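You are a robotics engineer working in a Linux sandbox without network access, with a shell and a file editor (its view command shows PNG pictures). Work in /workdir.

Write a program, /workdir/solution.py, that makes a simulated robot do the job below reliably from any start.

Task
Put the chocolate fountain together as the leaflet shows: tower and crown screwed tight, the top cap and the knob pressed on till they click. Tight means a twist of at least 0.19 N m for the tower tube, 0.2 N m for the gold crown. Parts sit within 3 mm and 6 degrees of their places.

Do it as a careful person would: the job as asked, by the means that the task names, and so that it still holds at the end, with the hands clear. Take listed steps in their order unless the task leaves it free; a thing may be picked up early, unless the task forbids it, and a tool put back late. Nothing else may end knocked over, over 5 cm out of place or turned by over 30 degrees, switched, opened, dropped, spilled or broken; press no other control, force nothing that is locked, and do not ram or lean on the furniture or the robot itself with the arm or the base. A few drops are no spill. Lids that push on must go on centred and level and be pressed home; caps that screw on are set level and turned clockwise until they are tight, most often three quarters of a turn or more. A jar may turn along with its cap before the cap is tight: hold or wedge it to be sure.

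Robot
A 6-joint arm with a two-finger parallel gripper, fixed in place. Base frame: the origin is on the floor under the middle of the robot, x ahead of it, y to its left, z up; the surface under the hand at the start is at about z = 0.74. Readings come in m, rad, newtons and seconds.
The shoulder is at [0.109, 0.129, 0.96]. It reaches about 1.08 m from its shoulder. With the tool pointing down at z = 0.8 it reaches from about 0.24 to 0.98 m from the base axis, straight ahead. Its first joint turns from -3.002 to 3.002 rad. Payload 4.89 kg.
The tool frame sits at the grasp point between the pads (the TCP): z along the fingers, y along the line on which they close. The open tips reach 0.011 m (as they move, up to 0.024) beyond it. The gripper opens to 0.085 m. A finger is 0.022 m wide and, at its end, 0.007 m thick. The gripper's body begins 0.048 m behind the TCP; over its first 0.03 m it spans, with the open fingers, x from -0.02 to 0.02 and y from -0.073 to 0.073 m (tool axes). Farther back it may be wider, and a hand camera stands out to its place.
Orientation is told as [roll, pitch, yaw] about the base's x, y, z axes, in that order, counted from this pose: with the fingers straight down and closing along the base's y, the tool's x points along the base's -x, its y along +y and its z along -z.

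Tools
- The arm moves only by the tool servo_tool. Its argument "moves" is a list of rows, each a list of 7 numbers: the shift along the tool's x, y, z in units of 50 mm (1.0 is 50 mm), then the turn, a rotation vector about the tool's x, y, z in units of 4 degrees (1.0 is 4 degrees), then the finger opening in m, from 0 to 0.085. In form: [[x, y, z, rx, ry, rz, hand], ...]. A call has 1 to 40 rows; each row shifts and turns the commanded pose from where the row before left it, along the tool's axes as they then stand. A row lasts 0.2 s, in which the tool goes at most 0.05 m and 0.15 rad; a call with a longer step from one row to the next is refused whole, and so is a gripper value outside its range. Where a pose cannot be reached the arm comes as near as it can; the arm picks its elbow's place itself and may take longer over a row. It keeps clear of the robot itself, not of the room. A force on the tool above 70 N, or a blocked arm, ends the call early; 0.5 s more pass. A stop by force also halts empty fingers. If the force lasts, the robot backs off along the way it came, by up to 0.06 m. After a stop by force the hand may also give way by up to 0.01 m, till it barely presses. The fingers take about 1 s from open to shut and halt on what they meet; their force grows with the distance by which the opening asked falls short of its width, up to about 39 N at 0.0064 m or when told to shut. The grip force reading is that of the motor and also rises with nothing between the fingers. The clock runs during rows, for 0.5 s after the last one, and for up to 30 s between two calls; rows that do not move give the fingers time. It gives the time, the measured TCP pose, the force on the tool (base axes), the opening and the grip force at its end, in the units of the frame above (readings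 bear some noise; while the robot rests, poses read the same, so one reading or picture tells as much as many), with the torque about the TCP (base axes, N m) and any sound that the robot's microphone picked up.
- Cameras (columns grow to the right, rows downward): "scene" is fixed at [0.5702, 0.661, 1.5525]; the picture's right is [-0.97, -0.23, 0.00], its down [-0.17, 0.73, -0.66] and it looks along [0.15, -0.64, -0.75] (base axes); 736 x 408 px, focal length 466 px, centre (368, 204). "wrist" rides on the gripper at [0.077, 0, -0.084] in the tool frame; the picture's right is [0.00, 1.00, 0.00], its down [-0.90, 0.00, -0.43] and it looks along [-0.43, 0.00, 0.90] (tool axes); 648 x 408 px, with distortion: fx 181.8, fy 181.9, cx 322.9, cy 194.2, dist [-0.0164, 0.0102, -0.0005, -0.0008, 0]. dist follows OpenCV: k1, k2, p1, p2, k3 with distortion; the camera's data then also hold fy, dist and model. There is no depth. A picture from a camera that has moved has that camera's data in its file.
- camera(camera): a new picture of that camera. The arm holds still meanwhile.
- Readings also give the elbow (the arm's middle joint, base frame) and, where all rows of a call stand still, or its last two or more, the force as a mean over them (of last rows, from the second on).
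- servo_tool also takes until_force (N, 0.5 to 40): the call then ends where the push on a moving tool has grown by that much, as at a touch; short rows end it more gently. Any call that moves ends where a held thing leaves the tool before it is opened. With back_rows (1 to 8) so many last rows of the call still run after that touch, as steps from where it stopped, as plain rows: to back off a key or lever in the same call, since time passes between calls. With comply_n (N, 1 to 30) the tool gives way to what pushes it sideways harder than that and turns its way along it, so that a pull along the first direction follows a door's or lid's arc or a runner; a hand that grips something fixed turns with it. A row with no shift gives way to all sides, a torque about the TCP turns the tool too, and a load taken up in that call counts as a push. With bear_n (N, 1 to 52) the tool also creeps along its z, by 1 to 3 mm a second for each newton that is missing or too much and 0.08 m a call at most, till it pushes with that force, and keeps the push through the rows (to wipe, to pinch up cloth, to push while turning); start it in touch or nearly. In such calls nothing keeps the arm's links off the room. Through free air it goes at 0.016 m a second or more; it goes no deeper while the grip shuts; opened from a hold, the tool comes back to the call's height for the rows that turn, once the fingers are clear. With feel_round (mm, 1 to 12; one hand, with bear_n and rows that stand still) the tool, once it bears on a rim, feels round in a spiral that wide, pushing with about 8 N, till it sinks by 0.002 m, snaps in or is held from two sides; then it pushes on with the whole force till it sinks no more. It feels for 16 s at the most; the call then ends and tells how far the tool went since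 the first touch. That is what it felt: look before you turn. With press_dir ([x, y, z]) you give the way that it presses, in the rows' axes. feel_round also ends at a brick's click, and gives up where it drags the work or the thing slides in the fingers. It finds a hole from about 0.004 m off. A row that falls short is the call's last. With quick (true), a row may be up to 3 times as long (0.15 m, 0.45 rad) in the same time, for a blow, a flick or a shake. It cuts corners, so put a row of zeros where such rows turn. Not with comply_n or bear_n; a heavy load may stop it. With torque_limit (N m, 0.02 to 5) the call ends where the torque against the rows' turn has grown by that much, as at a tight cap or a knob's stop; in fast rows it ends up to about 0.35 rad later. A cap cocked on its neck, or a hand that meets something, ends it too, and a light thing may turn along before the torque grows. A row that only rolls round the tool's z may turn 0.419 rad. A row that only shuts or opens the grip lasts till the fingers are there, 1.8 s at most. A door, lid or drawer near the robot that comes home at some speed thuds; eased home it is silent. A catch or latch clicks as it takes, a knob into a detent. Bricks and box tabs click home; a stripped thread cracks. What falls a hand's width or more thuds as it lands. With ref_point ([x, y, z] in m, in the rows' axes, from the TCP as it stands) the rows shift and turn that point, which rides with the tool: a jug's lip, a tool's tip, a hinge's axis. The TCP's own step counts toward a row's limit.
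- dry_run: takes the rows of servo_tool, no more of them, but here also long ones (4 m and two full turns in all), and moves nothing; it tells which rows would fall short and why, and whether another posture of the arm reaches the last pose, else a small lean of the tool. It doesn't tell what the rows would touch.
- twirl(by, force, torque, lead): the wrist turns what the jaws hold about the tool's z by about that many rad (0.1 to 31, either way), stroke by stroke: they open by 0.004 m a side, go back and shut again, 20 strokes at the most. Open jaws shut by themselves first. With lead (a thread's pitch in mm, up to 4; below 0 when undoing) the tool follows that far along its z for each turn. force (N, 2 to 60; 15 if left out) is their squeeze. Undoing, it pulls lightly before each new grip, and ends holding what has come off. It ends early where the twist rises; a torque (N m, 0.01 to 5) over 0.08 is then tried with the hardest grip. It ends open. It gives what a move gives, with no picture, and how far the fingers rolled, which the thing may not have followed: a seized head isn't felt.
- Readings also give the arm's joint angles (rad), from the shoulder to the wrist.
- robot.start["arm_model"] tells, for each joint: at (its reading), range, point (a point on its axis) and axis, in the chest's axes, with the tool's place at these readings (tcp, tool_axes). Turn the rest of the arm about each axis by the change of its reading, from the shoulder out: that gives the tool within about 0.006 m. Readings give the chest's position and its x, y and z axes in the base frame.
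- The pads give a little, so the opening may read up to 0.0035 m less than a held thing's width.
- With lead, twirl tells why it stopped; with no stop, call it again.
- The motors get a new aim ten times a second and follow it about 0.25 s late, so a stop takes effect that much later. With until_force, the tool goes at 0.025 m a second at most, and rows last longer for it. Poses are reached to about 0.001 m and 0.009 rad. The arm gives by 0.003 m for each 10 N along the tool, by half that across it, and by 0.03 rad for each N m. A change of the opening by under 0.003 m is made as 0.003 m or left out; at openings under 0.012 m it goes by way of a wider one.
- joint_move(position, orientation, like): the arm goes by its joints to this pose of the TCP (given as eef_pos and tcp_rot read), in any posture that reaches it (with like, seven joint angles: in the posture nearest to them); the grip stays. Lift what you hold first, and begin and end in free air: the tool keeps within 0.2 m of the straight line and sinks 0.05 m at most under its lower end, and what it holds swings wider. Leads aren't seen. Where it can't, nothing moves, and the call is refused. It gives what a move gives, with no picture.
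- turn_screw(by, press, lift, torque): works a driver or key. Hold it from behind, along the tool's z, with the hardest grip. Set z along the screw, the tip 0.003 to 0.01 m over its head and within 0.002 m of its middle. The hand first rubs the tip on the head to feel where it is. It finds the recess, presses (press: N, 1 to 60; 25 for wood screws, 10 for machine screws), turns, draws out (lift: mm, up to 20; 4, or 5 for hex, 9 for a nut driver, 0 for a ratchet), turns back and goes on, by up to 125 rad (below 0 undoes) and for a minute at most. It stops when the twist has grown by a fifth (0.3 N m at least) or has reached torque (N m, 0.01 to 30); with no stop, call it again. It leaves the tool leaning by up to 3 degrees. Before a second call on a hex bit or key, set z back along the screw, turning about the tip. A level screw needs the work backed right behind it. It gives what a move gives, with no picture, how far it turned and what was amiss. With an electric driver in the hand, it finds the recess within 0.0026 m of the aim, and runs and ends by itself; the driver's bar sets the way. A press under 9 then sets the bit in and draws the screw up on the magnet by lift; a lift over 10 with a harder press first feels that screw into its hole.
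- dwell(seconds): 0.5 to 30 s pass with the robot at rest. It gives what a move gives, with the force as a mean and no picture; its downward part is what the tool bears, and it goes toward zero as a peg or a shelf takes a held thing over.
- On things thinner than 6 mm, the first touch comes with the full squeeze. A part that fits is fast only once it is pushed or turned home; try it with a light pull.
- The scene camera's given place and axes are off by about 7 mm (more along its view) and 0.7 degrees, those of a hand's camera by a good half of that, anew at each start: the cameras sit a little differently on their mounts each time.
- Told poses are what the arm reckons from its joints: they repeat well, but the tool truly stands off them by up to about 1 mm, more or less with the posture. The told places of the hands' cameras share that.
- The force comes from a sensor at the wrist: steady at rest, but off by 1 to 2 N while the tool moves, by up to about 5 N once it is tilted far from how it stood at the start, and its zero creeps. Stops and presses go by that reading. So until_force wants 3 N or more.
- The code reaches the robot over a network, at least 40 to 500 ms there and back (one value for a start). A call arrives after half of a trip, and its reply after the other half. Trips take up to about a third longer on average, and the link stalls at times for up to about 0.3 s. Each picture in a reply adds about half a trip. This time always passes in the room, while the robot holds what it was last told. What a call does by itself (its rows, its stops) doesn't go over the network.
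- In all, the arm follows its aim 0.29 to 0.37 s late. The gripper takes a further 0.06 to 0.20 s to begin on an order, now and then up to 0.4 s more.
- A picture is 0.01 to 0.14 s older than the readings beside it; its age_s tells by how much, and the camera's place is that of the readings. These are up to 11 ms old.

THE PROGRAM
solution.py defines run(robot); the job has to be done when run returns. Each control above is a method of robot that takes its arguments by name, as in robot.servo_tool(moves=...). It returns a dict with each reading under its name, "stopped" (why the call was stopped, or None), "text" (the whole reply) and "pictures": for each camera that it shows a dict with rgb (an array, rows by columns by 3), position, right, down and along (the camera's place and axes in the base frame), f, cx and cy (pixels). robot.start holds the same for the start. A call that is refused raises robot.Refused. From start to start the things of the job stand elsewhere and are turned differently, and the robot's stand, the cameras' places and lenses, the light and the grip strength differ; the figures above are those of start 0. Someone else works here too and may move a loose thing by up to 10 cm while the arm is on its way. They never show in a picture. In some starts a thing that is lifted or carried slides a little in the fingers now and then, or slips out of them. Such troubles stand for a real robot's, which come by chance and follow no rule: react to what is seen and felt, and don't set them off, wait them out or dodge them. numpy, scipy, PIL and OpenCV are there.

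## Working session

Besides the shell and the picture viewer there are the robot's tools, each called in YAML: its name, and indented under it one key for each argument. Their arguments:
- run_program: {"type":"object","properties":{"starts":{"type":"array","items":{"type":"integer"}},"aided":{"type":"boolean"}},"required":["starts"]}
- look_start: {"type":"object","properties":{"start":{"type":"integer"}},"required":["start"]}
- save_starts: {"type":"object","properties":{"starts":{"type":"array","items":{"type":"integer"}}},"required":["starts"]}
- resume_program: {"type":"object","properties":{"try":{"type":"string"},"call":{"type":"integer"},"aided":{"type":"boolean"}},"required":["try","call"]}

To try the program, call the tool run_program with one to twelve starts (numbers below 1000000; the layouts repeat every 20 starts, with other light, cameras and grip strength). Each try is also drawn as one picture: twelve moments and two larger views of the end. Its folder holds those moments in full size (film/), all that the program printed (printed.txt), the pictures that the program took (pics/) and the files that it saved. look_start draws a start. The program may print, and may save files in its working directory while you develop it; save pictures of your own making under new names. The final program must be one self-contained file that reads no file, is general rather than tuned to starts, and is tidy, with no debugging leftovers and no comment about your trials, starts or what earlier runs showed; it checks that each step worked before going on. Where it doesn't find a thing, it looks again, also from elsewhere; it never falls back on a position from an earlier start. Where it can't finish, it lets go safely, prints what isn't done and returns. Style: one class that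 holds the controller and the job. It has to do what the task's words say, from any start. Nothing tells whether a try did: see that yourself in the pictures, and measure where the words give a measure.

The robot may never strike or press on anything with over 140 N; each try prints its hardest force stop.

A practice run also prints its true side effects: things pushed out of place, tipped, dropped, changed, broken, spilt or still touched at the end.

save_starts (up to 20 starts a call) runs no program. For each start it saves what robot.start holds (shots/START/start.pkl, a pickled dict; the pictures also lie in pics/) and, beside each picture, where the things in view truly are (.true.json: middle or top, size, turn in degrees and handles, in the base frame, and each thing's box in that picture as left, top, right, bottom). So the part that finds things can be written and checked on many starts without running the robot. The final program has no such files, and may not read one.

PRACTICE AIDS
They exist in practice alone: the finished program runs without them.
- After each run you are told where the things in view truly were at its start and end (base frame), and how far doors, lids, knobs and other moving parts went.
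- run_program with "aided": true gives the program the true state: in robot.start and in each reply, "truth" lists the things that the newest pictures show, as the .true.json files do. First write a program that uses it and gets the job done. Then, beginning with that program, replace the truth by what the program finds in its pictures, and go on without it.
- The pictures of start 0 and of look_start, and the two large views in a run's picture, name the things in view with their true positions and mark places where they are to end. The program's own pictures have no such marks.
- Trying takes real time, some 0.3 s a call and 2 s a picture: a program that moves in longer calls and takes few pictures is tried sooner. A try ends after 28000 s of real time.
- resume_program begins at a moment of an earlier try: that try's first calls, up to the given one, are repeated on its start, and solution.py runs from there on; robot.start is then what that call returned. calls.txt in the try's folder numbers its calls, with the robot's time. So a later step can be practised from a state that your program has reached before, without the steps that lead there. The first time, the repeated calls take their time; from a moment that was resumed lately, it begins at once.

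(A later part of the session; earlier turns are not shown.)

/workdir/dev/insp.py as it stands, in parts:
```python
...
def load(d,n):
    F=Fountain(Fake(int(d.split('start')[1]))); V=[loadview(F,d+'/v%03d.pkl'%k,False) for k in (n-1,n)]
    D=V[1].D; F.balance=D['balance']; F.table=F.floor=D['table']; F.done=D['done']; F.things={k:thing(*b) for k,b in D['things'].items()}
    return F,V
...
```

```bash
cd /workdir && grep -v "guard short" runs/046_start157/log.txt | cut -c1-330 | sed -n 1,70p; python3 dev/scan.py 046 | sed -n '/start158/,$p' | cut -c1-220
```

```text
   0 scene bowl 0.65 leaflet 0.79
  41 SURVEY table 0.7392 mount [ 3.   0.7  5.8  5.6 -2.5  9. ] auger 0.50 err [ 0.2  0.5 -1.2] tilt 0.3/0; tube 0.42 err [ 0.8  0.1 -1.1] tilt 89.5/90; guard 0.67 err [-225.9 -244.     2.8] tilt 9.7/0; large tier 0.61 err [-0.   0.3 -1.4] tilt 0.9/0; lower spacer 0.79 err [ 0.3  0.9 -0.4] tilt 1.3/0; middle tier 0.59 err [ 0.1 -
  79 AUGER v15 inspect S0.47 trust 1.67 err [ 0.1 -0.3 -1.7] tilt 0.3/0
  85 standoff 0.41 of 0.47
  96 picked lean 0 w 0.0228 fall 0 c0.1 slack 0
  99 kept 0.37 err [ 0.6 -0.3 -0.3] tilt 0.5/0 slid 0.37 x0.00 err [ 0.6 -0.3 -0.3] tilt 0.5/0
  99 bowl 0.69 n 156 moved [-0.1 -0.2  0.4]
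 111 confirm 0.50 at 0, high 0.41 at 4
 118 TUBE v20 inspect S0.34 trust 0.78 err [ 0.6  0.4 -0.5] tilt 90.0/90
 136 TUBE v22 inspect S0.38 trust 1.26 err [ 0.7  0.2 -0.7] tilt 90.1/90
 144 standoff 0.57 of 0.38
 156 picked lean 68 w 0.0332 fall 0 c1.9 slack 0
 162 kept 0.53 err [ 0.2 -0.1 -0.8] tilt 0.9/1 slid 0.53 x0.00 err [ 0.2 -0.1 -0.8] tilt 0.9/1
 162 bowl -0.10 n 2 moved [0. 0. 0.]
 248 twists [0.15 0.18 0.22 0.25 0.26 0.28]
 251 screwed True by 5.1
 253 confirm 0.54 at 1, high 0.38 at 4
 258 GUARD v27 inspect S0.50 trust 1.11 err [-224.8 -245.     9. ] tilt 29.7/0
 266 standoff 0.22 of 0.50
 275 > pick guard p[0.3293, -0.707, 0.7908] F[-0.3, 0.1, 0.7] w0.0132 ['mean force: [-0.92, -0.09, 4.82]', 'stopped in row 1: the held thing left the tool; the commanded pose is now the measured one']
 278 NOT PICKED lean -45 w 0.0760 fall 0 c1.3 slack 0
 284 GUARD v30 inspect S0.47 trust 1.04 err [-218.5 -224.2    4.4] tilt 20.4/0
 290 standoff 0.12 of 0.47
 290 NOT PICKED lean -45 w 0.0760 fall 0 c1.2 slack 0
 297 GUARD v33 inspect S0.54 trust 1.19 err [-218.9 -225.7    4.1] tilt 10.1/0
 304 standoff 0.42 of 0.54
 316 picked lean -45 w 0.0508 fall 0 c1.6 slack 0
 320 kept 0.43 err [ -99.8 -132.7  244.2] tilt 0.6/0 slid 0.43 x0.00 err [ -99.8 -132.7  244.2] tilt 0.6/0
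 320 bowl 0.47 n 120 moved [ 0.1 -0.4  0.3]
 452 kept -0.01 err [ -99.4 -134.2  242.9] tilt 1.4/0 slid 0.58 x0.75 err [-101.2 -133.1  230.2] tilt 10.7/0
 465 FOLLOW BASE 0.62 [-0.  -0.7  0. ]
 597 PARK guard
 600 > carry guard p[0.2581, -0.7325, 0.9371] F[0.4, 3.7, 0.2] w0.0 ['stopped in row 12: the held thing left the tool; the commanded pose is now the measured one']
 600 SLIPPED guard at [ -26. -240.  168.]
 610 TRAVEL FAILED locate guard
 612 > locate guard p[0.2708, -0.7159, 0.8319] F[2.0, 3.0, 3.4] w0.0855 ['stopped in row 3: the held thing left the tool; the commanded pose is now the measured one']
 612 TRAVEL FAILED locate guard
 620 GUARD v41 inspect S0.18 trust 0.08 err [-287.4 -287.9   23.7] tilt 89.2/0
 626 GUARD v43 inspect S0.25 trust 0.00 err [-325.3 -313.3    9.9] tilt 89.1/0
 659 GUARD v53 inspect S0.72 trust 1.59 err [-0.1  0.8 -0.3] tilt 0.9/0
 665 standoff 0.64 of 0.72
 676 > pick guard p[0.5534, -0.4487, 0.8122] F[0.6, 3.5, -1.2] w0.0244 ['stopped in row 3: the held thing left the tool; the commanded pose is now the measured one']
 676 SLIPPED guard at [-29. 166.  48.]
 686 GUARD v56 inspect S0.66 trust 1.47 err [ 0.4  0.1 -0.1] tilt 1.0/0
 694 standoff 0.55 of 0.66
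 706 picked lean -45 w 0.0508 fall 0 c3.3 slack 0
 710 kept 0.68 err [-0.1  0.4 -0.3] tilt 1.5/1 slid 0.68 x0.00 err [-0.1  0.4 -0.3] tilt 1.5/1
 710 bowl 0.08 n 117 moved [ 4.8 -3.8  0.2]
 723 FOLLOW BASE 0.09 [ 40.  -62.1  -0. ]
 742 confirm 0.05 at 3, high 0.19 at 180
 746 confirm -0.02 at -2, high 0.17 at 83
 746 NOT CONFIRMED
 754 GUARD v65 inspect S0.55 trust 0.00 err [-5.4  4.1 28.3] tilt 11.2/0
 762 GUARD v67 inspect S0.44 trust 0.00 err [-4.   0.9 25.7] tilt 11.5/0
 768 GUARD v69 inspect S0.44 trust 0.00 err [-33.5 165.   11.7] tilt 76.3/0
 798 GUARD v79 inspect S0.23 trust 0.01 err [-335.1 -246.6   14.3] tilt 92.2/0
 801 > locate guard p[0.2077, -0.7232, 0.8378] F[-12.1, -11.8, 9.3] w0.086 ['heard: thud']
 803 TRAVEL FAILED locate guard
 805 TRAVEL FAILED locate guard
 806 > locate guard p[0.248, -0.6372, 0.8116] F[-9.9, -0.4, 9.0] w0.0853 ['stopped in row 2: the force on the tool passed its limit at 75 N (the readings are from after the stop); the c']
 806 TRAVEL FAILED locate guard
 810 GUARD v81 inspect S0.28 trust 0.31 err [-341.2  -54.1    9.1] tilt 90.8/0
 818 TRAVEL FAILED locate guard
 855 TRAVEL FAILED locate guard
 859 GUARD v92 inspect S0.42 trust 0.73 err [-458.9  -88.     9.2] tilt 92.5/0
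 871 GUARD v94 inspect S0.35 trust 0.00 err [-83.8  23.   35.5] tilt 30.5/0
 877 standoff 0.34 of 0.42
 887 NOT PICKED lean -45 w 0.0769 fall 0 c2.0 slack 0
 891 GUARD v97 inspect S0.33 trust 0.73 err [-447.6  -96.3    1.2] tilt 7.0/0
 898 GUARD v99 inspect S0.41 trust 0.92 err [-440.8  -96.8   12.4] tilt 85.3/0
== 046_start158
 107 TUBE v20 inspect S0.55 trust 1.82 err [-1.1 -0.5 -1.7] tilt 91.4/92
 124 > pick tube p[0.4176, -0.7787, 0.813] F[0.8, 0.2, -0.5] w0.0 ['stopped in row 4: the held thing left the tool; the commanded pose is now the measured one']
 124 SLIPPED tube at [ 138. -137.   62.]
 132 TUBE v23 inspect S0.51 trust 1.71 err [-0.7  0.1 -1.6] tilt 91.4/92
 238 screwed True by 7.4 tube
 246 GUARD v28 inspect S0.80 trust 1.78 err [-1.7 -0.2 -0.6] tilt 0.5/0
 563 screwed True by 3.4 crown
 590 kept 0.41 err [-1.   0.2 -1.7] tilt 0.7/2 slid 0.41 x0.00 err [-1.   0.2 -1.7] tilt 0.7/2 cap
== 046_start159
 146 > carry tube p[0.4094, -0.8822, 0.8537] F[1.1, -2.8, -1.0] w0.0 ['stopped in row 6: the held thing left the tool; the commanded pose is now the measured one']
 146 SLIPPED tube at [  59. -241.   95.]
 180 NOT PICKED lean 45 w 0.0605 fall 0 c1.6 slack 0
 440 lower spacer short 69.1 poke [0. 0.]
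 600 kept 0.54 err [-0.7 -0.5  1.7] tilt 0.8/0 slid 0.54 x0.00 err [-0.7 -0.5  1.7] tilt 0.8/0 crown
== 046_start164
 101 TUBE v20 inspect S0.43 trust 1.42 err [-0.4 -0.3 -1.7] tilt 85.6/86
 227 > carry guard p[0.4487, -0.5593, 1.0194] F[0.2, 0.8, -1.8] w0.0111 ['heard: thud', 'stopped in row 8: the held thing left the tool; the commanded pose is now the mea
 227 SLIPPED guard at [-17. 167. 264.]
 342 lower spacer short 2.0 poke [0. 0.]
 474 > carry crown p[0.2503, -0.7439, 1.0454] F[-0.3, -0.2, -1.1] w0.0 ['heard: thud, thud', 'stopped in row 16: the held thing left the tool; the commanded pose is now t
 474 SLIPPED crown at [ -43. -103.  287.]
 507 FOLLOW BASE 0.68 [ 0.2 -0.2  0.1]
 520 TOW bowl by [-0.03   0.069  0.   ] of [-0.031  0.074  0.   ] w 0.0037 F [  9.7 -15.4   5.4]
 536 FOLLOW BASE 0.69 [5.6 0.1 0. ]
 656 > carry cap p[0.3085, -0.784, 0.8509] F[0.7, -0.4, 0.0] w0.0 ['stopped in row 6: the held thing left the tool; the commanded pose is now the measured one']
 656 SLIPPED cap at [  80. -134.   87.]
 708 pin 0.16 [ 1.8 -5.4 -1.2]
 718 standoff 0.09 of 0.83 knob
 718 NOT PICKED lean 7 w 0.0544 fall 0 c0.5 slack 0
 723 pin -0.03 [ 4.1  3.1 -1.2]
 775 FOLLOW BASE 0.56 [-0.1  0.1  0.1]
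 790 TOW bowl by [ 0.002 -0.007 -0.001] of [ 0.025 -0.069  0.   ] w 0.0037 F [  5.4 -13.3  -0.9]
 806 FOLLOW BASE 0.55 [-0.2  1.8  0. ]
 821 TOW bowl by [ 0.002 -0.005 -0.001] of [ 0.023 -0.064  0.   ] w 0.0037 F [ 4.8 -9.9 -0.8]
 836 FOLLOW BASE 0.54 [-0.9  1.4  0. ]
 851 TOW bowl by [ 0.002 -0.006 -0.002] of [ 0.021 -0.06   0.   ] w 0.0041 F [ 5.  -9.5 -0.2]
== 046_start166
 101 > carry auger p[0.7982, -0.0998, 0.9925] F[-0.4, -0.3, 0.2] w0.0 ['stopped in row 10: the held thing left the tool; the commanded pose is now the measured one']
 101 SLIPPED auger at [ -0.   0. 181.]
 278 picked lean 45 w 0.0227 fall 0 c6.9 slack 0 auger
 294 kept 0.56 err [-0.4 -0.7  4.9] tilt 1.5/3 slid 0.56 x0.00 err [-0.4 -0.7  4.9] tilt 1.5/3 auger
 299 auger short 16.2 poke [0. 0.]
 303 auger short 15.9 poke [1.6 0. ]
 307 auger short 16.0 poke [0.8 1.4]
 311 auger short 15.9 poke [-0.8  1.4]
 315 auger short 16.0 poke [-1.6  0. ]
 319 auger short 15.8 poke [-0.8 -1.4]
 322 auger short 15.8 poke [ 0.8 -1.4]
 326 auger short 15.8 poke [3.2 0. ]
 330 auger short 15.5 poke [2.8 1.6]
 334 auger short 15.8 poke [1.6 2.8]
 338 auger short 15.7 poke [0.  3.2]
 342 auger short 15.6 poke [-1.6  2.8]
 346 auger short 15.3 poke [-2.8  1.6]
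 349 auger short 15.4 poke [-3.2  0. ]
 353 auger short 15.3 poke [-2.8 -1.6]
 357 auger short 15.5 poke [-1.6 -2.8]
 361 auger short 15.0 poke [-0.  -3.2]
 365 auger short 14.9 poke [ 1.6 -2.8]
 369 auger short 15.1 poke [ 2.8 -1.6]
 372 auger short 14.8 poke [4.8 0. ]
 376 auger short 15.0 poke [4.4 1.8]
 380 auger short 14.8 poke [3.4 3.4]
 384 auger short 14.8 poke [1.8 4.4]
 388 auger short 14.7 poke [0.  4.8]
 392 auger short 14.6 poke [-1.8  4.4]
 396 auger short 14.4 poke [-3.4  3.4]
 400 auger short 14.6 poke [-4.4  1.8]
 404 auger short 14.3 poke [-4.8  0. ]
 408 auger short 14.3 poke [-4.4 -1.8]
 411 auger short 14.2 poke [-3.4 -3.4]
 415 auger short 14.1 poke [-1.8 -4.4]
 419 auger short 14.0 poke [-0.  -4.8]
 423 auger short 14.2 poke [ 1.8 -4.4]
 426 auger short 14.1 poke [ 3.4 -3.4]
 430 auger short 13.8 poke [ 4.4 -1.8]
 433 kept 0.51 err [ 0.  -0.9  3. ] tilt 0.8/2 slid 0.51 x0.00 err [ 0.  -0.9  3. ] tilt 0.8/2 auger
 446 FOLLOW BASE 0.80 [-0.1 -0.1  0. ]
 453 auger short 17.9 poke [0. 0.]
 457 auger short 18.2 poke [1.6 0. ]
 460 auger short 17.9 poke [0.8 1.4]
 464 auger short 18.1 poke [-0.8  1.4]
 468 auger short 17.8 poke [-1.6  0. ]
 472 auger short 17.9 poke [-0.8 -1.4]
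 476 auger short 17.9 poke [ 0.8 -1.4]
 479 auger short 18.1 poke [3.2 0. ]
 483 auger short 18.0 poke [2.8 1.6]
 487 auger short 18.1 poke [1.6 2.8]
 491 auger short 17.9 poke [0.  3.2]
 495 auger short 18.1 poke [-1.6  2.8]
 499 auger short 17.9 poke [-2.8  1.6]
 502 auger short 17.9 poke [-3.2  0. ]
 506 auger short 17.7 poke [-2.8 -1.6]
 510 auger short 18.1 poke [-1.6 -2.8]
 514 auger short 18.0 poke [-0.  -3.2]
 518 auger short 17.8 poke [ 1.6 -2.8]
 522 auger short 17.8 poke [ 2.8 -1.6]
 526 auger short 12.9 poke [4.8 0. ]
 560 PARK auger
 568 kept 0.38 err [5.3 2.4 3.3] tilt 1.1/8 slid 0.38 x0.00 err [5.3 2.4 3.3] tilt 1.1/8 auger
 576 NOT PUT ON
 580 AUGER v50 inspect S0.46 trust 1.65 err [-2.  -0.   1.1] tilt 0.2/0
 614 auger short 11.9 poke [0. 0.]
 863 LOWER SPACER v70 inspect S0.81 trust 1.93 err [-1.6 -1.   0.4] tilt 14.1/14
 906 MIDDLE TIER v75 inspect S0.81 trust 1.93 err [-1.6  0.2  0.5] tilt 0.5/0
 966 kept 0.55 err [-1.8 -0.5  0.7] tilt 0.5/1 slid 0.55 x0.00 err [-1.8 -0.5  0.7] tilt 0.5/1 upper spacer
1020 CROWN v90 inspect S0.84 trust 2.01 err [-2.  -0.7  0.8] tilt 0.6/0
1182 KNOB v102 inspect S0.84 trust 2.22 err [-1.6  0.1  1.1] tilt 0.9/0
== 046_start167
  survey tube 0.13 -266.5  163.7   -9.4
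 199 kept 0.14 err [-3.5 -3.3 -0. ] tilt 0.6/4 slid 0.43 x0.98 err [ 0.1 -0.2 -4.1] tilt 3.3/4 tube
 210 tube short -3.2 poke [0. 0.]
 502 small tier short 5.0 poke [0. 0.]
 503 small tier short 5.0 poke [0. 0.]
 670 knob short 4.7 poke [0. 0.]
== 046_start171
 242 picked lean -15 w 0.0508 fall 0 c1.0 PARKS slack 0 guard
 242 PARK guard
 469 FOLLOW LEAFLET 0.43 [-7.9 -9.9 -3.5]
 491 TOW leaflet by [ 0.029 -0.309  0.   ] of [ 0.029 -0.309  0.   ] w 0.0032 F [-2.1  5.3  5.5]
 498 FOLLOW LEAFLET 0.44 [-5.6  6.   2.9]
 723 FOLLOW BASE 0.58 [ 0.1 -0.2 -0. ]
 741 TOW bowl by [-0.071  0.022 -0.001] of [-0.076  0.025  0.   ] w 0.0068 F [14.7 -2.9  1. ]
 759 FOLLOW BASE 0.62 [1.9 1.5 0. ]
 827 FOLLOW BASE 0.59 [-0.1  0.1  0. ]
 841 TOW bowl by [ 0.065 -0.023 -0.003] of [ 0.069 -0.024  0.   ] w 0.0040 F [-11.1   3.   -0.3]
 858 FOLLOW BASE 0.58 [0.3 8.  0. ]
 864 FOLLOW LEAFLET 0.46 [ 2.9  9.7 -1. ]
 886 TOW leaflet by [-0.02   0.318  0.001] of [-0.021  0.319  0.   ] w 0.0032 F [-0.5  0.4  0.6]
 893 FOLLOW LEAFLET 0.34 [ -6.5 -18.   -0.2]
```

```bash
cd /workdir && cat dev/see.py | head -30; python3 dev/see.py 046_start157 26 27 32 33 2>&1 | tail -3
```

```text
# see.py RUN n1 n2 ... [-c kind] : saved views with believed things drawn
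import sys; sys.path.insert(0,'/workdir/dev')
from off import *
a=sys.argv[1:]; focus=None; raw=False
if '-r' in a: a.remove('-r'); raw=True
if '-c' in a: i=a.index('-c'); focus=a[i+1]; del a[i:i+2]
ims=[]
for w in a:
    if 'start' in w: d='/workdir/runs/'+w; F=Fountain(Fake(int(w.split('start')[1]))); continue
    v=loadview(F,d+'/v%03d.pkl'%int(w),False); B={k:thing(*b) for k,b in v.D['things'].items()}
    if v.D['held']: k,p,R=v.D['held']; B['held']=thing(k,F.pos+F.rot@p,F.rot@R)
    if focus: b=B.get(focus,B.get('held')); ims.append(label(crop(F,v,b,size=max(3.5*b.shape.reach*182/np.linalg.norm(middle(b)-F.eye(v)[0]),60),out=300,show=not raw),w+' '+v.tag))
    else: ims.append(label(draw(F,v,[] if raw else [b for k,b in B.items()],1),w+' '+v.tag))
sheet(ims,min(len(ims),5 if focus else 2))
```

```bash
cd /workdir && python3 dev/see.py 046_start157 26 27 32 33 52 53 55 56 -c guard -r
```

```text
(no output)
```

View /tmp/v/a.png

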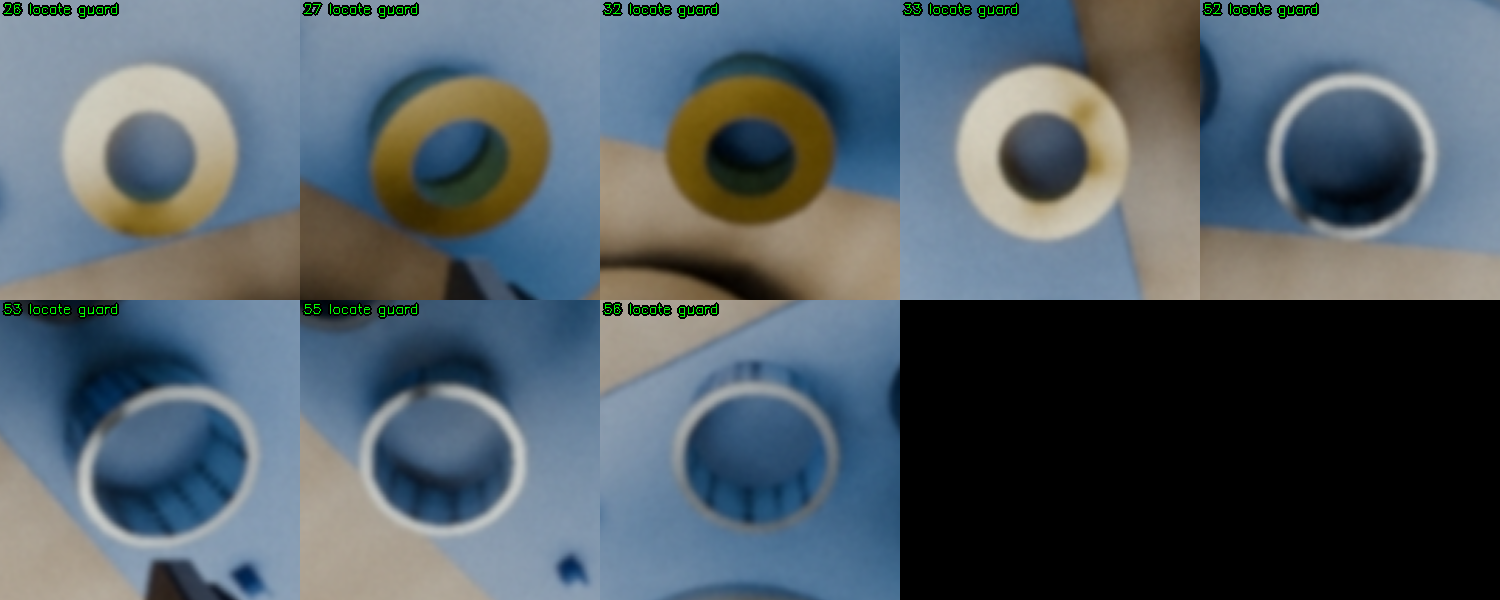

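```bash
cd /workdir && ls runs/046_start157 | grep -v '^v' ; grep -n "" runs/046_start157/calls.txt | sed -n '125,135p;225,245p;330,350p' | cut -c1-260; grep "guard short" runs/046_start157/log.txt | sed -n '36,70p' | awk '{printf "%s ", $4}'
```

```text
calls.txt
film
film.png
log.txt
pics
printed.txt
solution.py
125:125 280.9 s camera
126:126 284.5 s servo_tool
127:127 284.8 s camera
128:128 290.3 s servo_tool
129:129 290.6 s camera
130:130 292.3 s servo_tool
131:131 292.6 s camera
132:132 297.1 s servo_tool
133:133 297.4 s camera
134:134 303.6 s servo_tool
135:135 303.9 s camera
225:225 418.5 s servo_tool
226:226 419.9 s servo_tool
227:227 421.0 s servo_tool
228:228 422.1 s servo_tool
229:229 423.7 s servo_tool
230:230 424.8 s servo_tool
231:231 425.9 s servo_tool
232:232 427.3 s servo_tool
233:233 428.4 s servo_tool
234:234 429.5 s servo_tool
235:235 431.1 s servo_tool
236:236 432.2 s servo_tool
237:237 433.3 s servo_tool
238:238 434.6 s servo_tool
239:239 435.7 s servo_tool
240:240 436.8 s servo_tool
241:241 438.3 s servo_tool
242:242 439.4 s servo_tool
243:243 440.5 s servo_tool
244:244 442.0 s servo_tool
245:245 443.1 s servo_tool
330:330 554.2 s servo_tool
331:331 555.5 s servo_tool
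332:332 556.6 s servo_tool
333:333 557.7 s servo_tool
334:334 559.0 s servo_tool
335:335 560.1 s servo_tool
336:336 561.2 s servo_tool
337:337 562.6 s servo_tool
338:338 563.6 s servo_tool
339:339 564.8 s servo_tool
340:340 566.1 s servo_tool
341:341 567.2 s servo_tool
342:342 568.3 s servo_tool
343:343 569.6 s servo_tool
344:344 570.6 s servo_tool
345:345 571.7 s servo_tool
346:346 573.1 s servo_tool
347:347 574.2 s servo_tool
348:348 575.3 s servo_tool
349:349 576.6 s servo_tool
350:350 577.7 s servo_tool
141.5 139.9 139.7 140.2 135.3 134.5 134.0 134.6 134.2 134.2 133.7 133.0 133.3 133.2 132.9 133.0 132.6 132.7 133.0 133.1 132.9 133.5 133.0 132.9 132.9 133.1 133.3 132.9 132.7 133.0 132.8 133.0 133.8 134.6 134.9 
```

```bash
cd /workdir && sed -n '/474 > carry crown/,$p' runs/046_start164/log.txt | cut -c1-200; ls runs/046_start164/film
```

```text
 474 > carry crown p[0.2503, -0.7439, 1.0454] F[-0.3, -0.2, -1.1] w0.0 ['heard: thud, thud', 'stopped in row 16: the held thing left the tool; the commanded pose is now the measured one']
 474 SLIPPED crown at [ -43. -103.  287.]
 485 CROWN v61 inspect S0.39 trust 0.00 err [-76.8  58.2  -7.1] tilt 83.3/81
 490 CROWN v63 inspect S0.60 trust 1.43 err [-0.1 -0.5 -1.2] tilt 81.1/81
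 507 FOLLOW BASE 0.68 [ 0.2 -0.2  0.1]
 520 TOW bowl by [-0.03   0.069  0.   ] of [-0.031  0.074  0.   ] w 0.0037 F [  9.7 -15.4   5.4]
 536 FOLLOW BASE 0.69 [5.6 0.1 0. ]
 542 standoff 0.79 of 0.60
 552 picked lean 38 w 0.0514 fall 0 c2.3 slack 0
 557 kept 0.80 err [-0.1 -0.3  0.7] tilt 0.2/0 slid 0.80 x0.00 err [-0.1 -0.3  0.7] tilt 0.2/0
 557 bowl 0.82 n 126 moved [-0.2 -0.3  0.8]
 629 twists [0.19 0.23 0.26 0.28]
 632 screwed True by 5.4
 633 confirm 0.59 at 0, high 0.30 at 4
 640 CAP v74 inspect S0.63 trust 1.66 err [ 0.4 -0.4 -0.1] tilt 0.4/0
 644 standoff 0.62 of 0.63
 655 picked lean 0 w 0.0155 fall 0 c0.2 slack 0
 656 > carry cap p[0.3085, -0.784, 0.8509] F[0.7, -0.4, 0.0] w0.0 ['stopped in row 6: the held thing left the tool; the commanded pose is now the measured one']
 656 SLIPPED cap at [  80. -134.   87.]
 663 CAP v77 inspect S0.29 trust 0.00 err [17.1 45.7 -8.7] tilt 113.7/0
 670 CAP v79 inspect S0.65 trust 1.71 err [0.2 0.2 0. ] tilt 1.4/0
 674 standoff 0.62 of 0.65
 684 picked lean 0 w 0.0159 fall 0 c0.3 slack 0
 688 kept 0.48 err [-0.1 -0.   0.2] tilt 0.7/2 slid 0.48 x0.00 err [-0.1 -0.   0.2] tilt 0.7/2
 688 bowl 0.69 n 166 moved [-0.1 -0.3  0.4]
 695 > carry cap p[0.3279, -0.6295, 1.0221] F[0.4, -0.3, 0.7] w0.0159 ['heard: snap', 'stopped in row 8: the force on the tool changed by as much as was asked; the commanded pose now lies on the ro']
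 700 confirm 0.59 at 1, high 0.45 at 4
 708 pin 0.16 [ 1.8 -5.4 -1.2]
 713 KNOB v86 inspect S0.83 trust 2.18 err [ 0.3 -0.9  0.3] tilt 0.4/0
 718 standoff 0.09 of 0.83
 718 NOT PICKED lean 7 w 0.0544 fall 0 c0.5 slack 0
 723 pin -0.03 [ 4.1  3.1 -1.2]
 729 KNOB v91 inspect S0.13 trust 0.02 err [-11.5  81.9  -8.3] tilt 0.7/0
 733 KNOB v93 inspect S0.80 trust 2.12 err [ 0.  -0.2 -0.5] tilt 1.0/0
 736 standoff 0.80 of 0.80
 745 picked lean 7 w 0.0263 fall 0 c0.7 slack 0
 750 kept 0.63 err [ 0.8 -0.6 -1.2] tilt 0.5/1 slid 0.63 x0.00 err [ 0.8 -0.6 -1.2] tilt 0.5/1
 750 bowl 0.70 n 78 moved [-0.3 -0.1  0. ]
 757 > carry knob p[0.226, -0.55, 0.8002] F[-0.3, 2.2, -1.0] w0.0263 ['heard: snap', 'stopped in row 6: the force on the tool changed by as much as was asked; the commanded pose now lies on the ro']
 761 confirm 0.77 at 0, high 0.49 at 4
 775 FOLLOW BASE 0.56 [-0.1  0.1  0.1]
 790 TOW bowl by [ 0.002 -0.007 -0.001] of [ 0.025 -0.069  0.   ] w 0.0037 F [  5.4 -13.3  -0.9]
 806 FOLLOW BASE 0.55 [-0.2  1.8  0. ]
 821 TOW bowl by [ 0.002 -0.005 -0.001] of [ 0.023 -0.064  0.   ] w 0.0037 F [ 4.8 -9.9 -0.8]
 836 FOLLOW BASE 0.54 [-0.9  1.4  0. ]
 851 TOW bowl by [ 0.002 -0.006 -0.002] of [ 0.021 -0.06   0.   ] w 0.0041 F [ 5.  -9.5 -0.2]
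00_0s.png
01_24s.png
02_91s.png
03_123s.png
04_163s.png
05_207s.png
06_292s.png
07_362s.png
08_449s.png
09_557s.png
10_766s.png
11_857s.png
```

View /workdir/runs/046_start164/film.png

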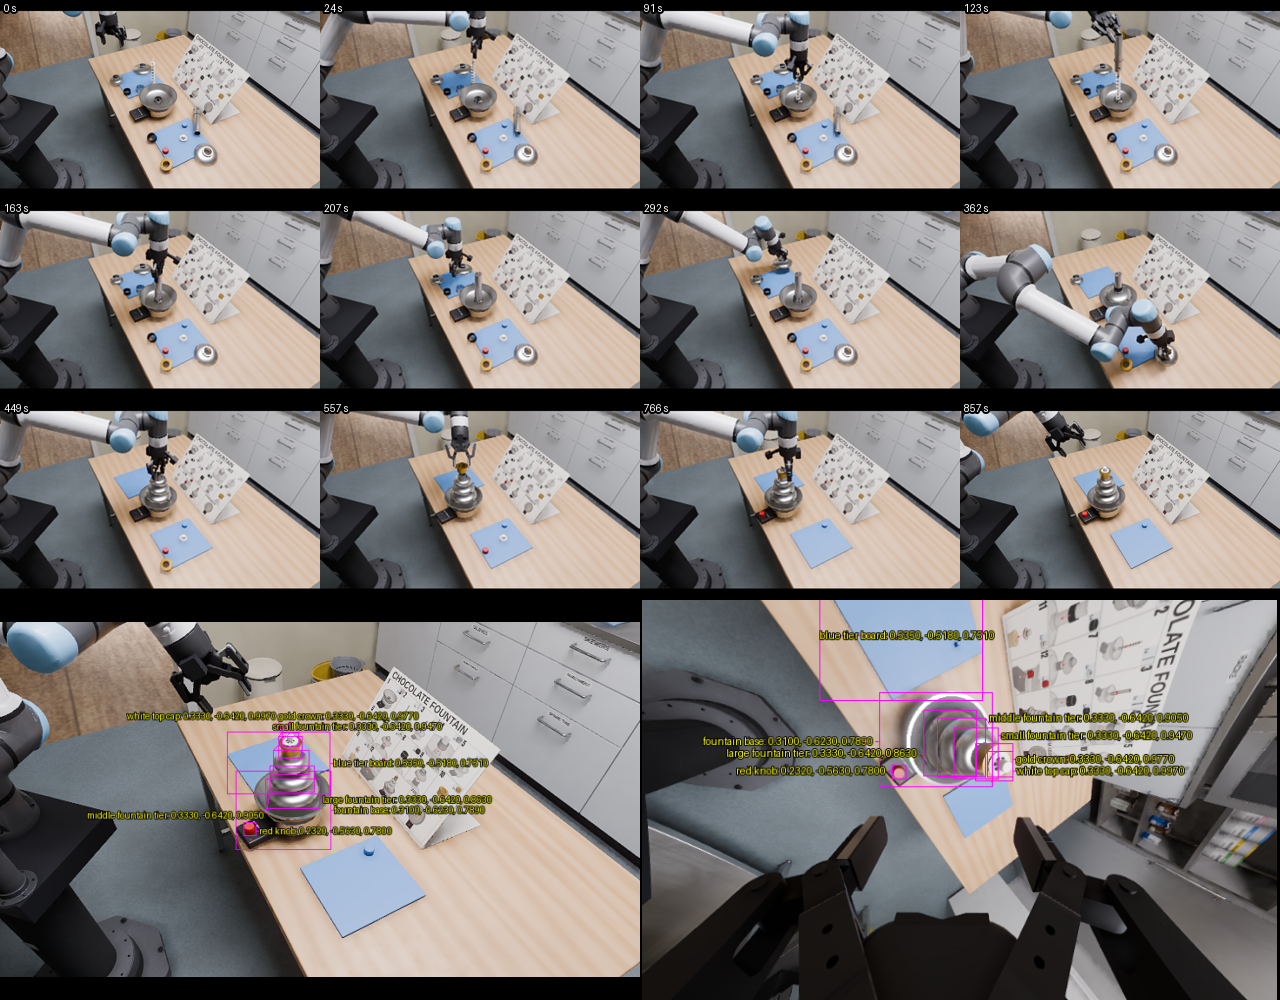

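```bash
cd /workdir && grep -h "TOW bowl" runs/*/log.txt | cut -c1-140; grep -l "TOW bowl" runs/*/log.txt; sed -n '/^29[0-9] /,$p' runs/046_start164/calls.txt | tr '\n' ';' | cut -c1-3000
```

```text
 726 TOW bowl by [-0.072  0.022 -0.002] of [-0.076  0.025  0.   ] w 0.0063 F [15.1 -4.4  0.7]
 808 TOW bowl by [ 0.005 -0.002 -0.001] of [ 0.069 -0.023  0.   ] w 0.0059 F [15.3 -4.5 -0.3]
 840 TOW bowl by [ 0.004 -0.003 -0.001] of [ 0.064 -0.021  0.   ] w 0.0059 F [ 9.8 -5.5 -0.4]
 869 TOW bowl by [ 0.004 -0.004 -0.   ] of [ 0.06  -0.021  0.   ] w 0.0037 F [11.3 -8.4 -0.7]
 780 TOW bowl by [-0.072  0.022 -0.002] of [-0.076  0.024  0.   ] w 0.0059 F [13.7 -4.   0.3]
 881 TOW bowl by [ 0.005 -0.004 -0.001] of [ 0.069 -0.023  0.   ] w 0.0059 F [11.2 -6.   0. ]
 912 TOW bowl by [ 0.003 -0.003 -0.001] of [ 0.064 -0.022  0.   ] w 0.0037 F [ 8.6 -7.7 -0.1]
 941 TOW bowl by [ 0.003 -0.003 -0.   ] of [ 0.061 -0.021  0.   ] w 0.0037 F [ 7.8 -5.8  0.3]
 764 TOW bowl by [-0.072  0.022 -0.002] of [-0.076  0.025  0.   ] w 0.0064 F [17.8 -5.9 -1. ]
 854 TOW bowl by [ 0.008 -0.005 -0.002] of [ 0.069 -0.023  0.   ] w 0.0045 F [11.9 -3.6 -0.1]
 886 TOW bowl by [ 0.057 -0.019 -0.003] of [ 0.062 -0.021  0.   ] w 0.0038 F [-11.6   3.2  -2.7]
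1054 TOW bowl by [-0.009  0.055  0.002] of [-0.01   0.061  0.   ] w 0.0053 F [  6.4 -18.6   6.8]
1085 TOW bowl by [-0.007  0.003  0.   ] of [-0.01   0.007  0.   ] w 0.0040 F [ 11.1 -13.2   1.3]
1149 TOW bowl by [-0.017  0.039 -0.   ] of [-0.02   0.043  0.   ] w 0.0044 F [  8.2 -13.2   3.8]
1218 TOW bowl by [-0.008  0.033 -0.002] of [-0.008  0.034  0.   ] w 0.0048 F [ 0.7 -6.9 -0.5]
 796 TOW bowl by [-0.072  0.022 -0.001] of [-0.076  0.025  0.   ] w 0.0064 F [18.  -4.6 -0.5]
 891 TOW bowl by [ 0.065 -0.021 -0.003] of [ 0.069 -0.023  0.   ] w 0.0068 F [-13.3   4.1  -6.9]
 520 TOW bowl by [-0.03   0.069  0.   ] of [-0.031  0.074  0.   ] w 0.0037 F [  9.7 -15.4   5.4]
 790 TOW bowl by [ 0.002 -0.007 -0.001] of [ 0.025 -0.069  0.   ] w 0.0037 F [  5.4 -13.3  -0.9]
 821 TOW bowl by [ 0.002 -0.005 -0.001] of [ 0.023 -0.064  0.   ] w 0.0037 F [ 4.8 -9.9 -0.8]
 851 TOW bowl by [ 0.002 -0.006 -0.002] of [ 0.021 -0.06   0.   ] w 0.0041 F [ 5.  -9.5 -0.2]
 741 TOW bowl by [-0.071  0.022 -0.001] of [-0.076  0.025  0.   ] w 0.0068 F [14.7 -2.9  1. ]
 841 TOW bowl by [ 0.065 -0.023 -0.003] of [ 0.069 -0.024  0.   ] w 0.0040 F [-11.1   3.   -0.3]
runs/033_start11/log.txt
runs/033_start51/log.txt
runs/039_start71/log.txt
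runs/043_start121/log.txt
runs/045_start151/log.txt
runs/046_start164/log.txt
runs/046_start171/log.txt
290 530.9 s camera;291 536.0 s servo_tool;292 536.1 s camera;293 542.0 s servo_tool;294 542.1 s camera;295 543.3 s servo_tool;296 545.0 s servo_tool;297 545.9 s servo_tool;298 546.8 s servo_tool;299 547.7 s servo_tool;300 549.8 s servo_tool;301 552.5 s servo_tool;302 556.8 s servo_tool;303 556.9 s camera;304 557.9 s servo_tool;305 559.9 s servo_tool;306 561.2 s servo_tool;307 562.7 s servo_tool;308 565.6 s servo_tool;309 568.3 s servo_tool;310 569.1 s servo_tool;311 570.0 s servo_tool;312 570.9 s servo_tool;313 572.0 s servo_tool;314 574.1 s servo_tool;315 578.4 s servo_tool;316 581.9 s servo_tool;317 585.0 s servo_tool;318 586.5 s servo_tool;319 590.6 s servo_tool;320 591.5 s servo_tool;321 592.3 s servo_tool;322 593.2 s servo_tool;323 594.3 s servo_tool;324 596.4 s servo_tool;325 600.3 s servo_tool;326 603.8 s servo_tool;327 606.9 s servo_tool;328 608.6 s servo_tool;329 612.5 s servo_tool;330 613.3 s servo_tool;331 614.4 s servo_tool;332 616.5 s servo_tool;333 620.0 s servo_tool;334 623.5 s servo_tool;335 625.3 s servo_tool;336 626.2 s servo_tool;337 627.0 s servo_tool;338 627.9 s servo_tool;339 628.8 s servo_tool;340 630.1 s servo_tool;341 631.6 s servo_tool;342 633.3 s servo_tool;343 633.4 s camera;344 637.1 s servo_tool;345 637.2 s camera;346 639.9 s servo_tool;347 640.0 s camera;348 643.6 s servo_tool;349 643.7 s camera;350 644.9 s servo_tool;351 647.4 s servo_tool;352 648.3 s servo_tool;353 649.1 s servo_tool;354 650.0 s servo_tool;355 651.9 s servo_tool;356 654.6 s servo_tool;357 656.4 s servo_tool;358 659.3 s servo_tool;359 660.4 s servo_tool;360 660.5 s camera;361 663.0 s servo_tool;362 663.1 s camera;363 666.0 s servo_tool;364 666.1 s camera;365 669.9 s servo_tool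;366 670.0 s camera;367 674.5 s servo_tool;368 674.5 s camera;369 675.7 s servo_tool;370 677.4 s servo_tool;371 678.3 s servo_tool;372 679.2 s servo_tool;373 680.1 s servo_tool;374 681.6 s servo_tool;375 684.2 s servo_tool;376 688.1 s servo_tool;377 688.2 s camera;378 689.3 s servo_tool;379 690.2 s servo_tool;380 691.0 s servo_tool;381 692.9 s servo_tool;382 695.0 s servo_tool;383 696.7 s servo_tool;384 698.2 s servo_tool;385 699.7 s servo_tool;386 699.8 s camera;387 704.4 s servo_tool;388 704.5 s camera;389 707.6 s servo_tool;390 707.7 s camera;391 710.4 s servo_tool;392 710.5 s camera;393 713.3 s servo_tool;394 713.4 s camera;395 717.9 s servo_tool;396 718.0 s camera;397 720.6 s servo_tool;398 720.7 s camera;399 723.0 s servo_tool;400 723.0 s camera;401 726.3 s servo_tool;402 726.4 s camera;403 728.8 s servo_tool;404 728.9 s camera;405 731.5 s servo_tool;406 731.6 s camera;407 733.0 s servo_tool;408 733.1 s camera;409 736.3 s servo_tool;410 736.4 s camera;411 737.5 s servo_tool;412 739.2 s servo_tool;413 740.1 s servo_tool;414 742.0 s servo_tool;415 744.7 s servo_tool;416 749.9 s servo_tool;417 750.0 s camera;418 751.1 s servo_tool;419 751.9 s servo_tool;420 752.8 s servo_tool;421 755.0 s servo_tool;422 756.9 s servo_tool;423 758.2 s servo_tool;424 759.7 s servo_tool;425 761
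```

```bash
cd /workdir && python3 - <<'E'
import pickle,glob
for f in sorted(glob.glob('runs/046_start157/v0[34]*.pkl')):
    D=pickle.load(open(f,'rb')); print(f[-8:],D['tag'],round(D['time']),D['width'],D['pos'].round(3),[ (t['name'],t['centre'],t['tilt']) for t in D['truth'] or [] if t['name'] in('gold crown','fountain base')])
E
python3 dev/see.py 046_start157 35 36 37 39
```

```text
v030.pkl locate guard 284 0.0848 [ 0.406 -0.717  0.844] [('fountain base', [0.433, -0.57, 0.789], 0), ('gold crown', [0.334, -0.683, 0.761], 0)]
v031.pkl pick guard 290 0.076 [ 0.324 -0.701  0.828] [('fountain base', [0.433, -0.57, 0.789], 0), ('gold crown', [0.334, -0.683, 0.761], 0)]
v032.pkl locate guard 292 0.0848 [ 0.339 -0.673  0.86 ] [('fountain base', [0.433, -0.57, 0.789], 0), ('gold crown', [0.334, -0.683, 0.761], 0)]
v033.pkl locate guard 297 0.0848 [ 0.356 -0.717  0.852] [('fountain base', [0.433, -0.57, 0.789], 0), ('gold crown', [0.334, -0.683, 0.761], 0)]
v034.pkl pick guard 304 0.076 [ 0.293 -0.661  0.813] [('fountain base', [0.433, -0.57, 0.789], 0), ('gold crown', [0.334, -0.683, 0.761], 0)]
v035.pkl carry guard 320 0.0508 [ 0.448 -0.586  1.022] [('fountain base', [0.433, -0.57, 0.789], 0), ('gold crown', [0.453, -0.591, 1.002], 9)]
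v036.pkl carry guard 452 0.05 [ 0.448 -0.588  1.021] [('fountain base', [0.434, -0.57, 0.789], 0), ('gold crown', [0.455, -0.591, 1.018], 9)]
v037.pkl carry guard 455 0.05 [ 0.401 -0.664  0.964] [('fountain base', [0.434, -0.57, 0.789], 0), ('gold crown', [0.403, -0.666, 0.955], 53)]
v038.pkl carry guard 459 0.05 [ 0.503 -0.668  0.962] [('fountain base', [0.434, -0.57, 0.789], 0), ('gold crown', [0.502, -0.67, 0.954], 54)]
v039.pkl carry guard 465 0.05 [ 0.506 -0.665  0.962] [('fountain base', [0.434, -0.57, 0.789], 0), ('gold crown', [0.509, -0.664, 0.954], 54)]
v040.pkl locate guard 605 0.0853 [ 0.268 -0.746  0.856] [('fountain base', [0.344, -0.685, 0.801], 15), ('gold crown', [0.394, -0.662, 0.988], 15)]
v041.pkl locate guard 620 0.0855 [ 0.243 -0.727  0.832] [('fountain base', [0.276, -0.759, 0.796], 1), ('gold crown', [0.293, -0.784, 0.991], 1)]
v042.pkl locate guard 623 0.0855 [ 0.168 -0.74   0.832] [('fountain base', [0.2, -0.773, 0.794], 5), ('gold crown', [0.226, -0.794, 0.988], 5)]
v043.pkl locate guard 626 0.0853 [ 0.22  -0.715  0.831] [('fountain base', [0.205, -0.771, 0.798], 10), ('gold crown', [0.249, -0.785, 0.99], 10)]
v044.pkl locate guard 630 0.0853 [ 0.512 -0.435  0.968] [('fountain base', [0.198, -0.774, 0.794], 5), ('gold crown', [0.225, -0.797, 0.988], 5)]
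v045.pkl locate guard 632 0.0853 [ 0.637 -0.326  0.969] [('fountain base', [0.198, -0.774, 0.794], 5), ('gold crown', [0.225, -0.797, 0.988], 5)]
v046.pkl locate guard 636 0.0853 [ 0.695 -0.451  0.957] [('fountain base', [0.198, -0.774, 0.794], 5), ('gold crown', [0.225, -0.797, 0.988], 5)]
v047.pkl locate guard 638 0.0853 [ 0.633 -0.553  0.955] [('fountain base', [0.198, -0.774, 0.794], 5), ('gold crown', [0.225, -0.797, 0.988], 5)]
v048.pkl locate guard 641 0.0853 [ 0.356 -0.732  0.959] [('fountain base', [0.198, -0.774, 0.794], 5), ('gold crown', [0.225, -0.797, 0.988], 5)]
v049.pkl locate guard 643 0.0853 [ 0.293 -0.757  0.942] [('fountain base', [0.195, -0.775, 0.796], 2), ('gold crown', [0.209, -0.8, 0.991], 1)]
```

View /tmp/v/a.png

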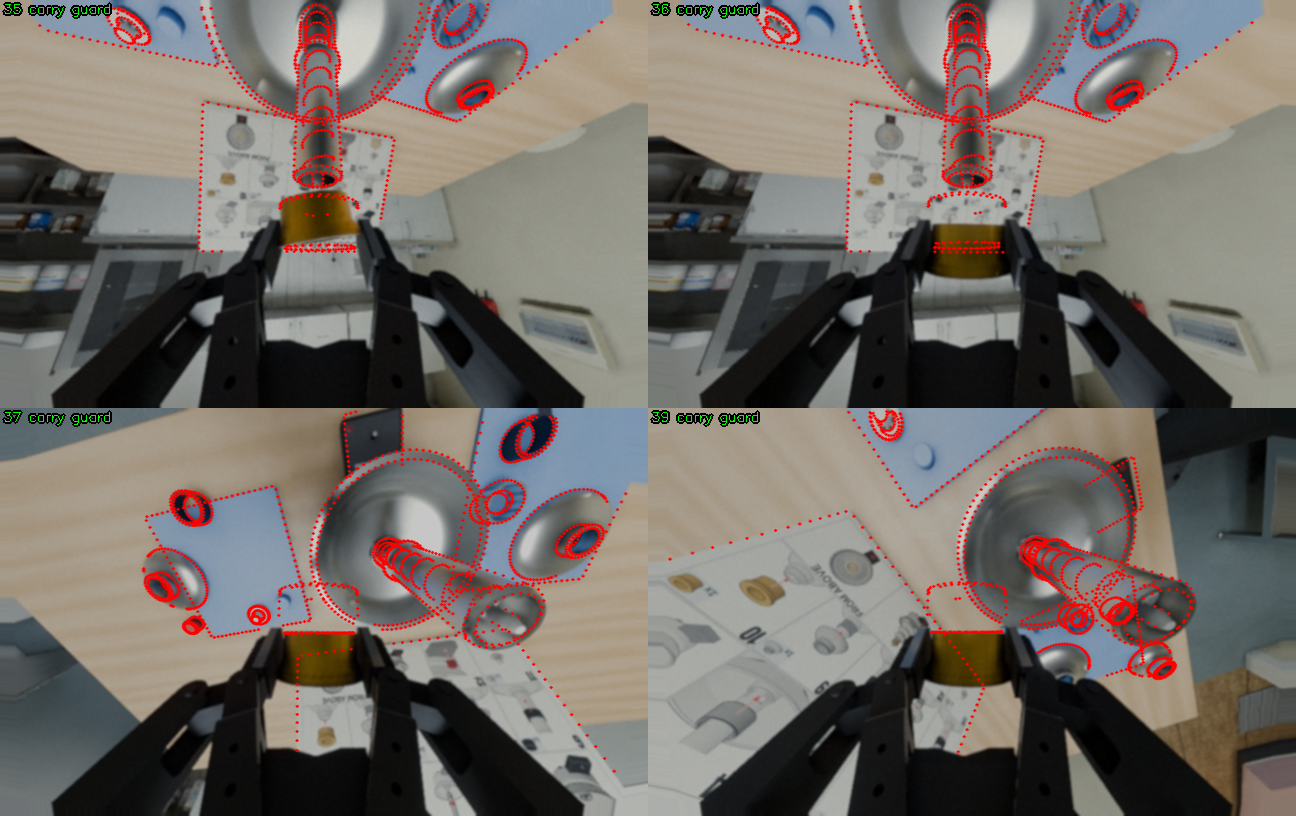

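```bash
cd /workdir && python3 - <<'E'
import glob,re
for f in sorted(glob.glob('runs/0[34]*/log.txt')):
    seq=[];name=None
    for l in list(open(f))+['']:
        m=re.match(r'\s*\d+ ([a-z ]+) short (\S+) poke',l)
        if m: seq.append(float(m[2])); name=m[1]
        elif seq:
            if len(seq)>2: print(f[5:-8],name,len(seq),seq[0],seq[-2:],'->',l[5:45].strip())
            seq=[]
E
```

```text
033_start51 knob 4 6.3 [5.6, -1.4] -> > carry knob p[0.9058, -0.2246, 0.8014]
040_start101 knob 20 5.6 [3.6, 3.5] -> > carry knob p[0.2954, -0.5801, 0.7954]
040_start103 knob 5 5.6 [6.5, -0.9] -> > carry knob p[0.6224, -0.1955, 0.8006]
040_start104 knob 3 5.2 [5.4, -0.5] -> > carry knob p[0.2586, -0.6099, 0.8019]
043_start121 tube 35 24.1 [22.4, 22.3] -> kept 0.33 err [ 0.9 -0.4 22.5] tilt 2.3/
043_start124 auger 6 14.5 [14.3, 8.7] -> key 7 short 8.7
044_start128 knob 4 7.2 [5.9, 0.2] -> > carry knob p[0.4103, -0.4212, 0.8016]
044_start132 knob 5 7.8 [8.4, 6.7] -> > carry knob p[0.6351, -0.1035, 0.7915]
045_start143 upper spacer 3 50.6 [4.0, -0.7] -> confirm 0.27 at 0, high 0.22 at 25
045_start146 guard 35 16.4 [12.3, 14.2] -> kept 0.52 err [ 2.3 -1.7 12.8] tilt 2.4/
045_start146 guard 35 11.7 [12.2, 12.2] -> PARK guard
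045_start150 knob 5 7.3 [6.9, 1.2] -> > carry knob p[0.5463, 0.2695, 0.8043] F
046_start152 auger 35 23.1 [25.7, 25.9] -> kept -0.08 err [ -6.6 -16.3   9.7] tilt
046_start157 guard 35 177.8 [159.0, 160.7] -> kept -0.01 err [ -99.4 -134.2  242.9] ti
046_start157 guard 35 141.5 [134.6, 134.9] -> PARK guard
046_start166 auger 35 16.2 [14.1, 13.8] -> kept 0.51 err [ 0.  -0.9  3. ] tilt 0.8/
046_start166 auger 20 17.9 [17.8, 12.9] -> key 7 short 12.6
```

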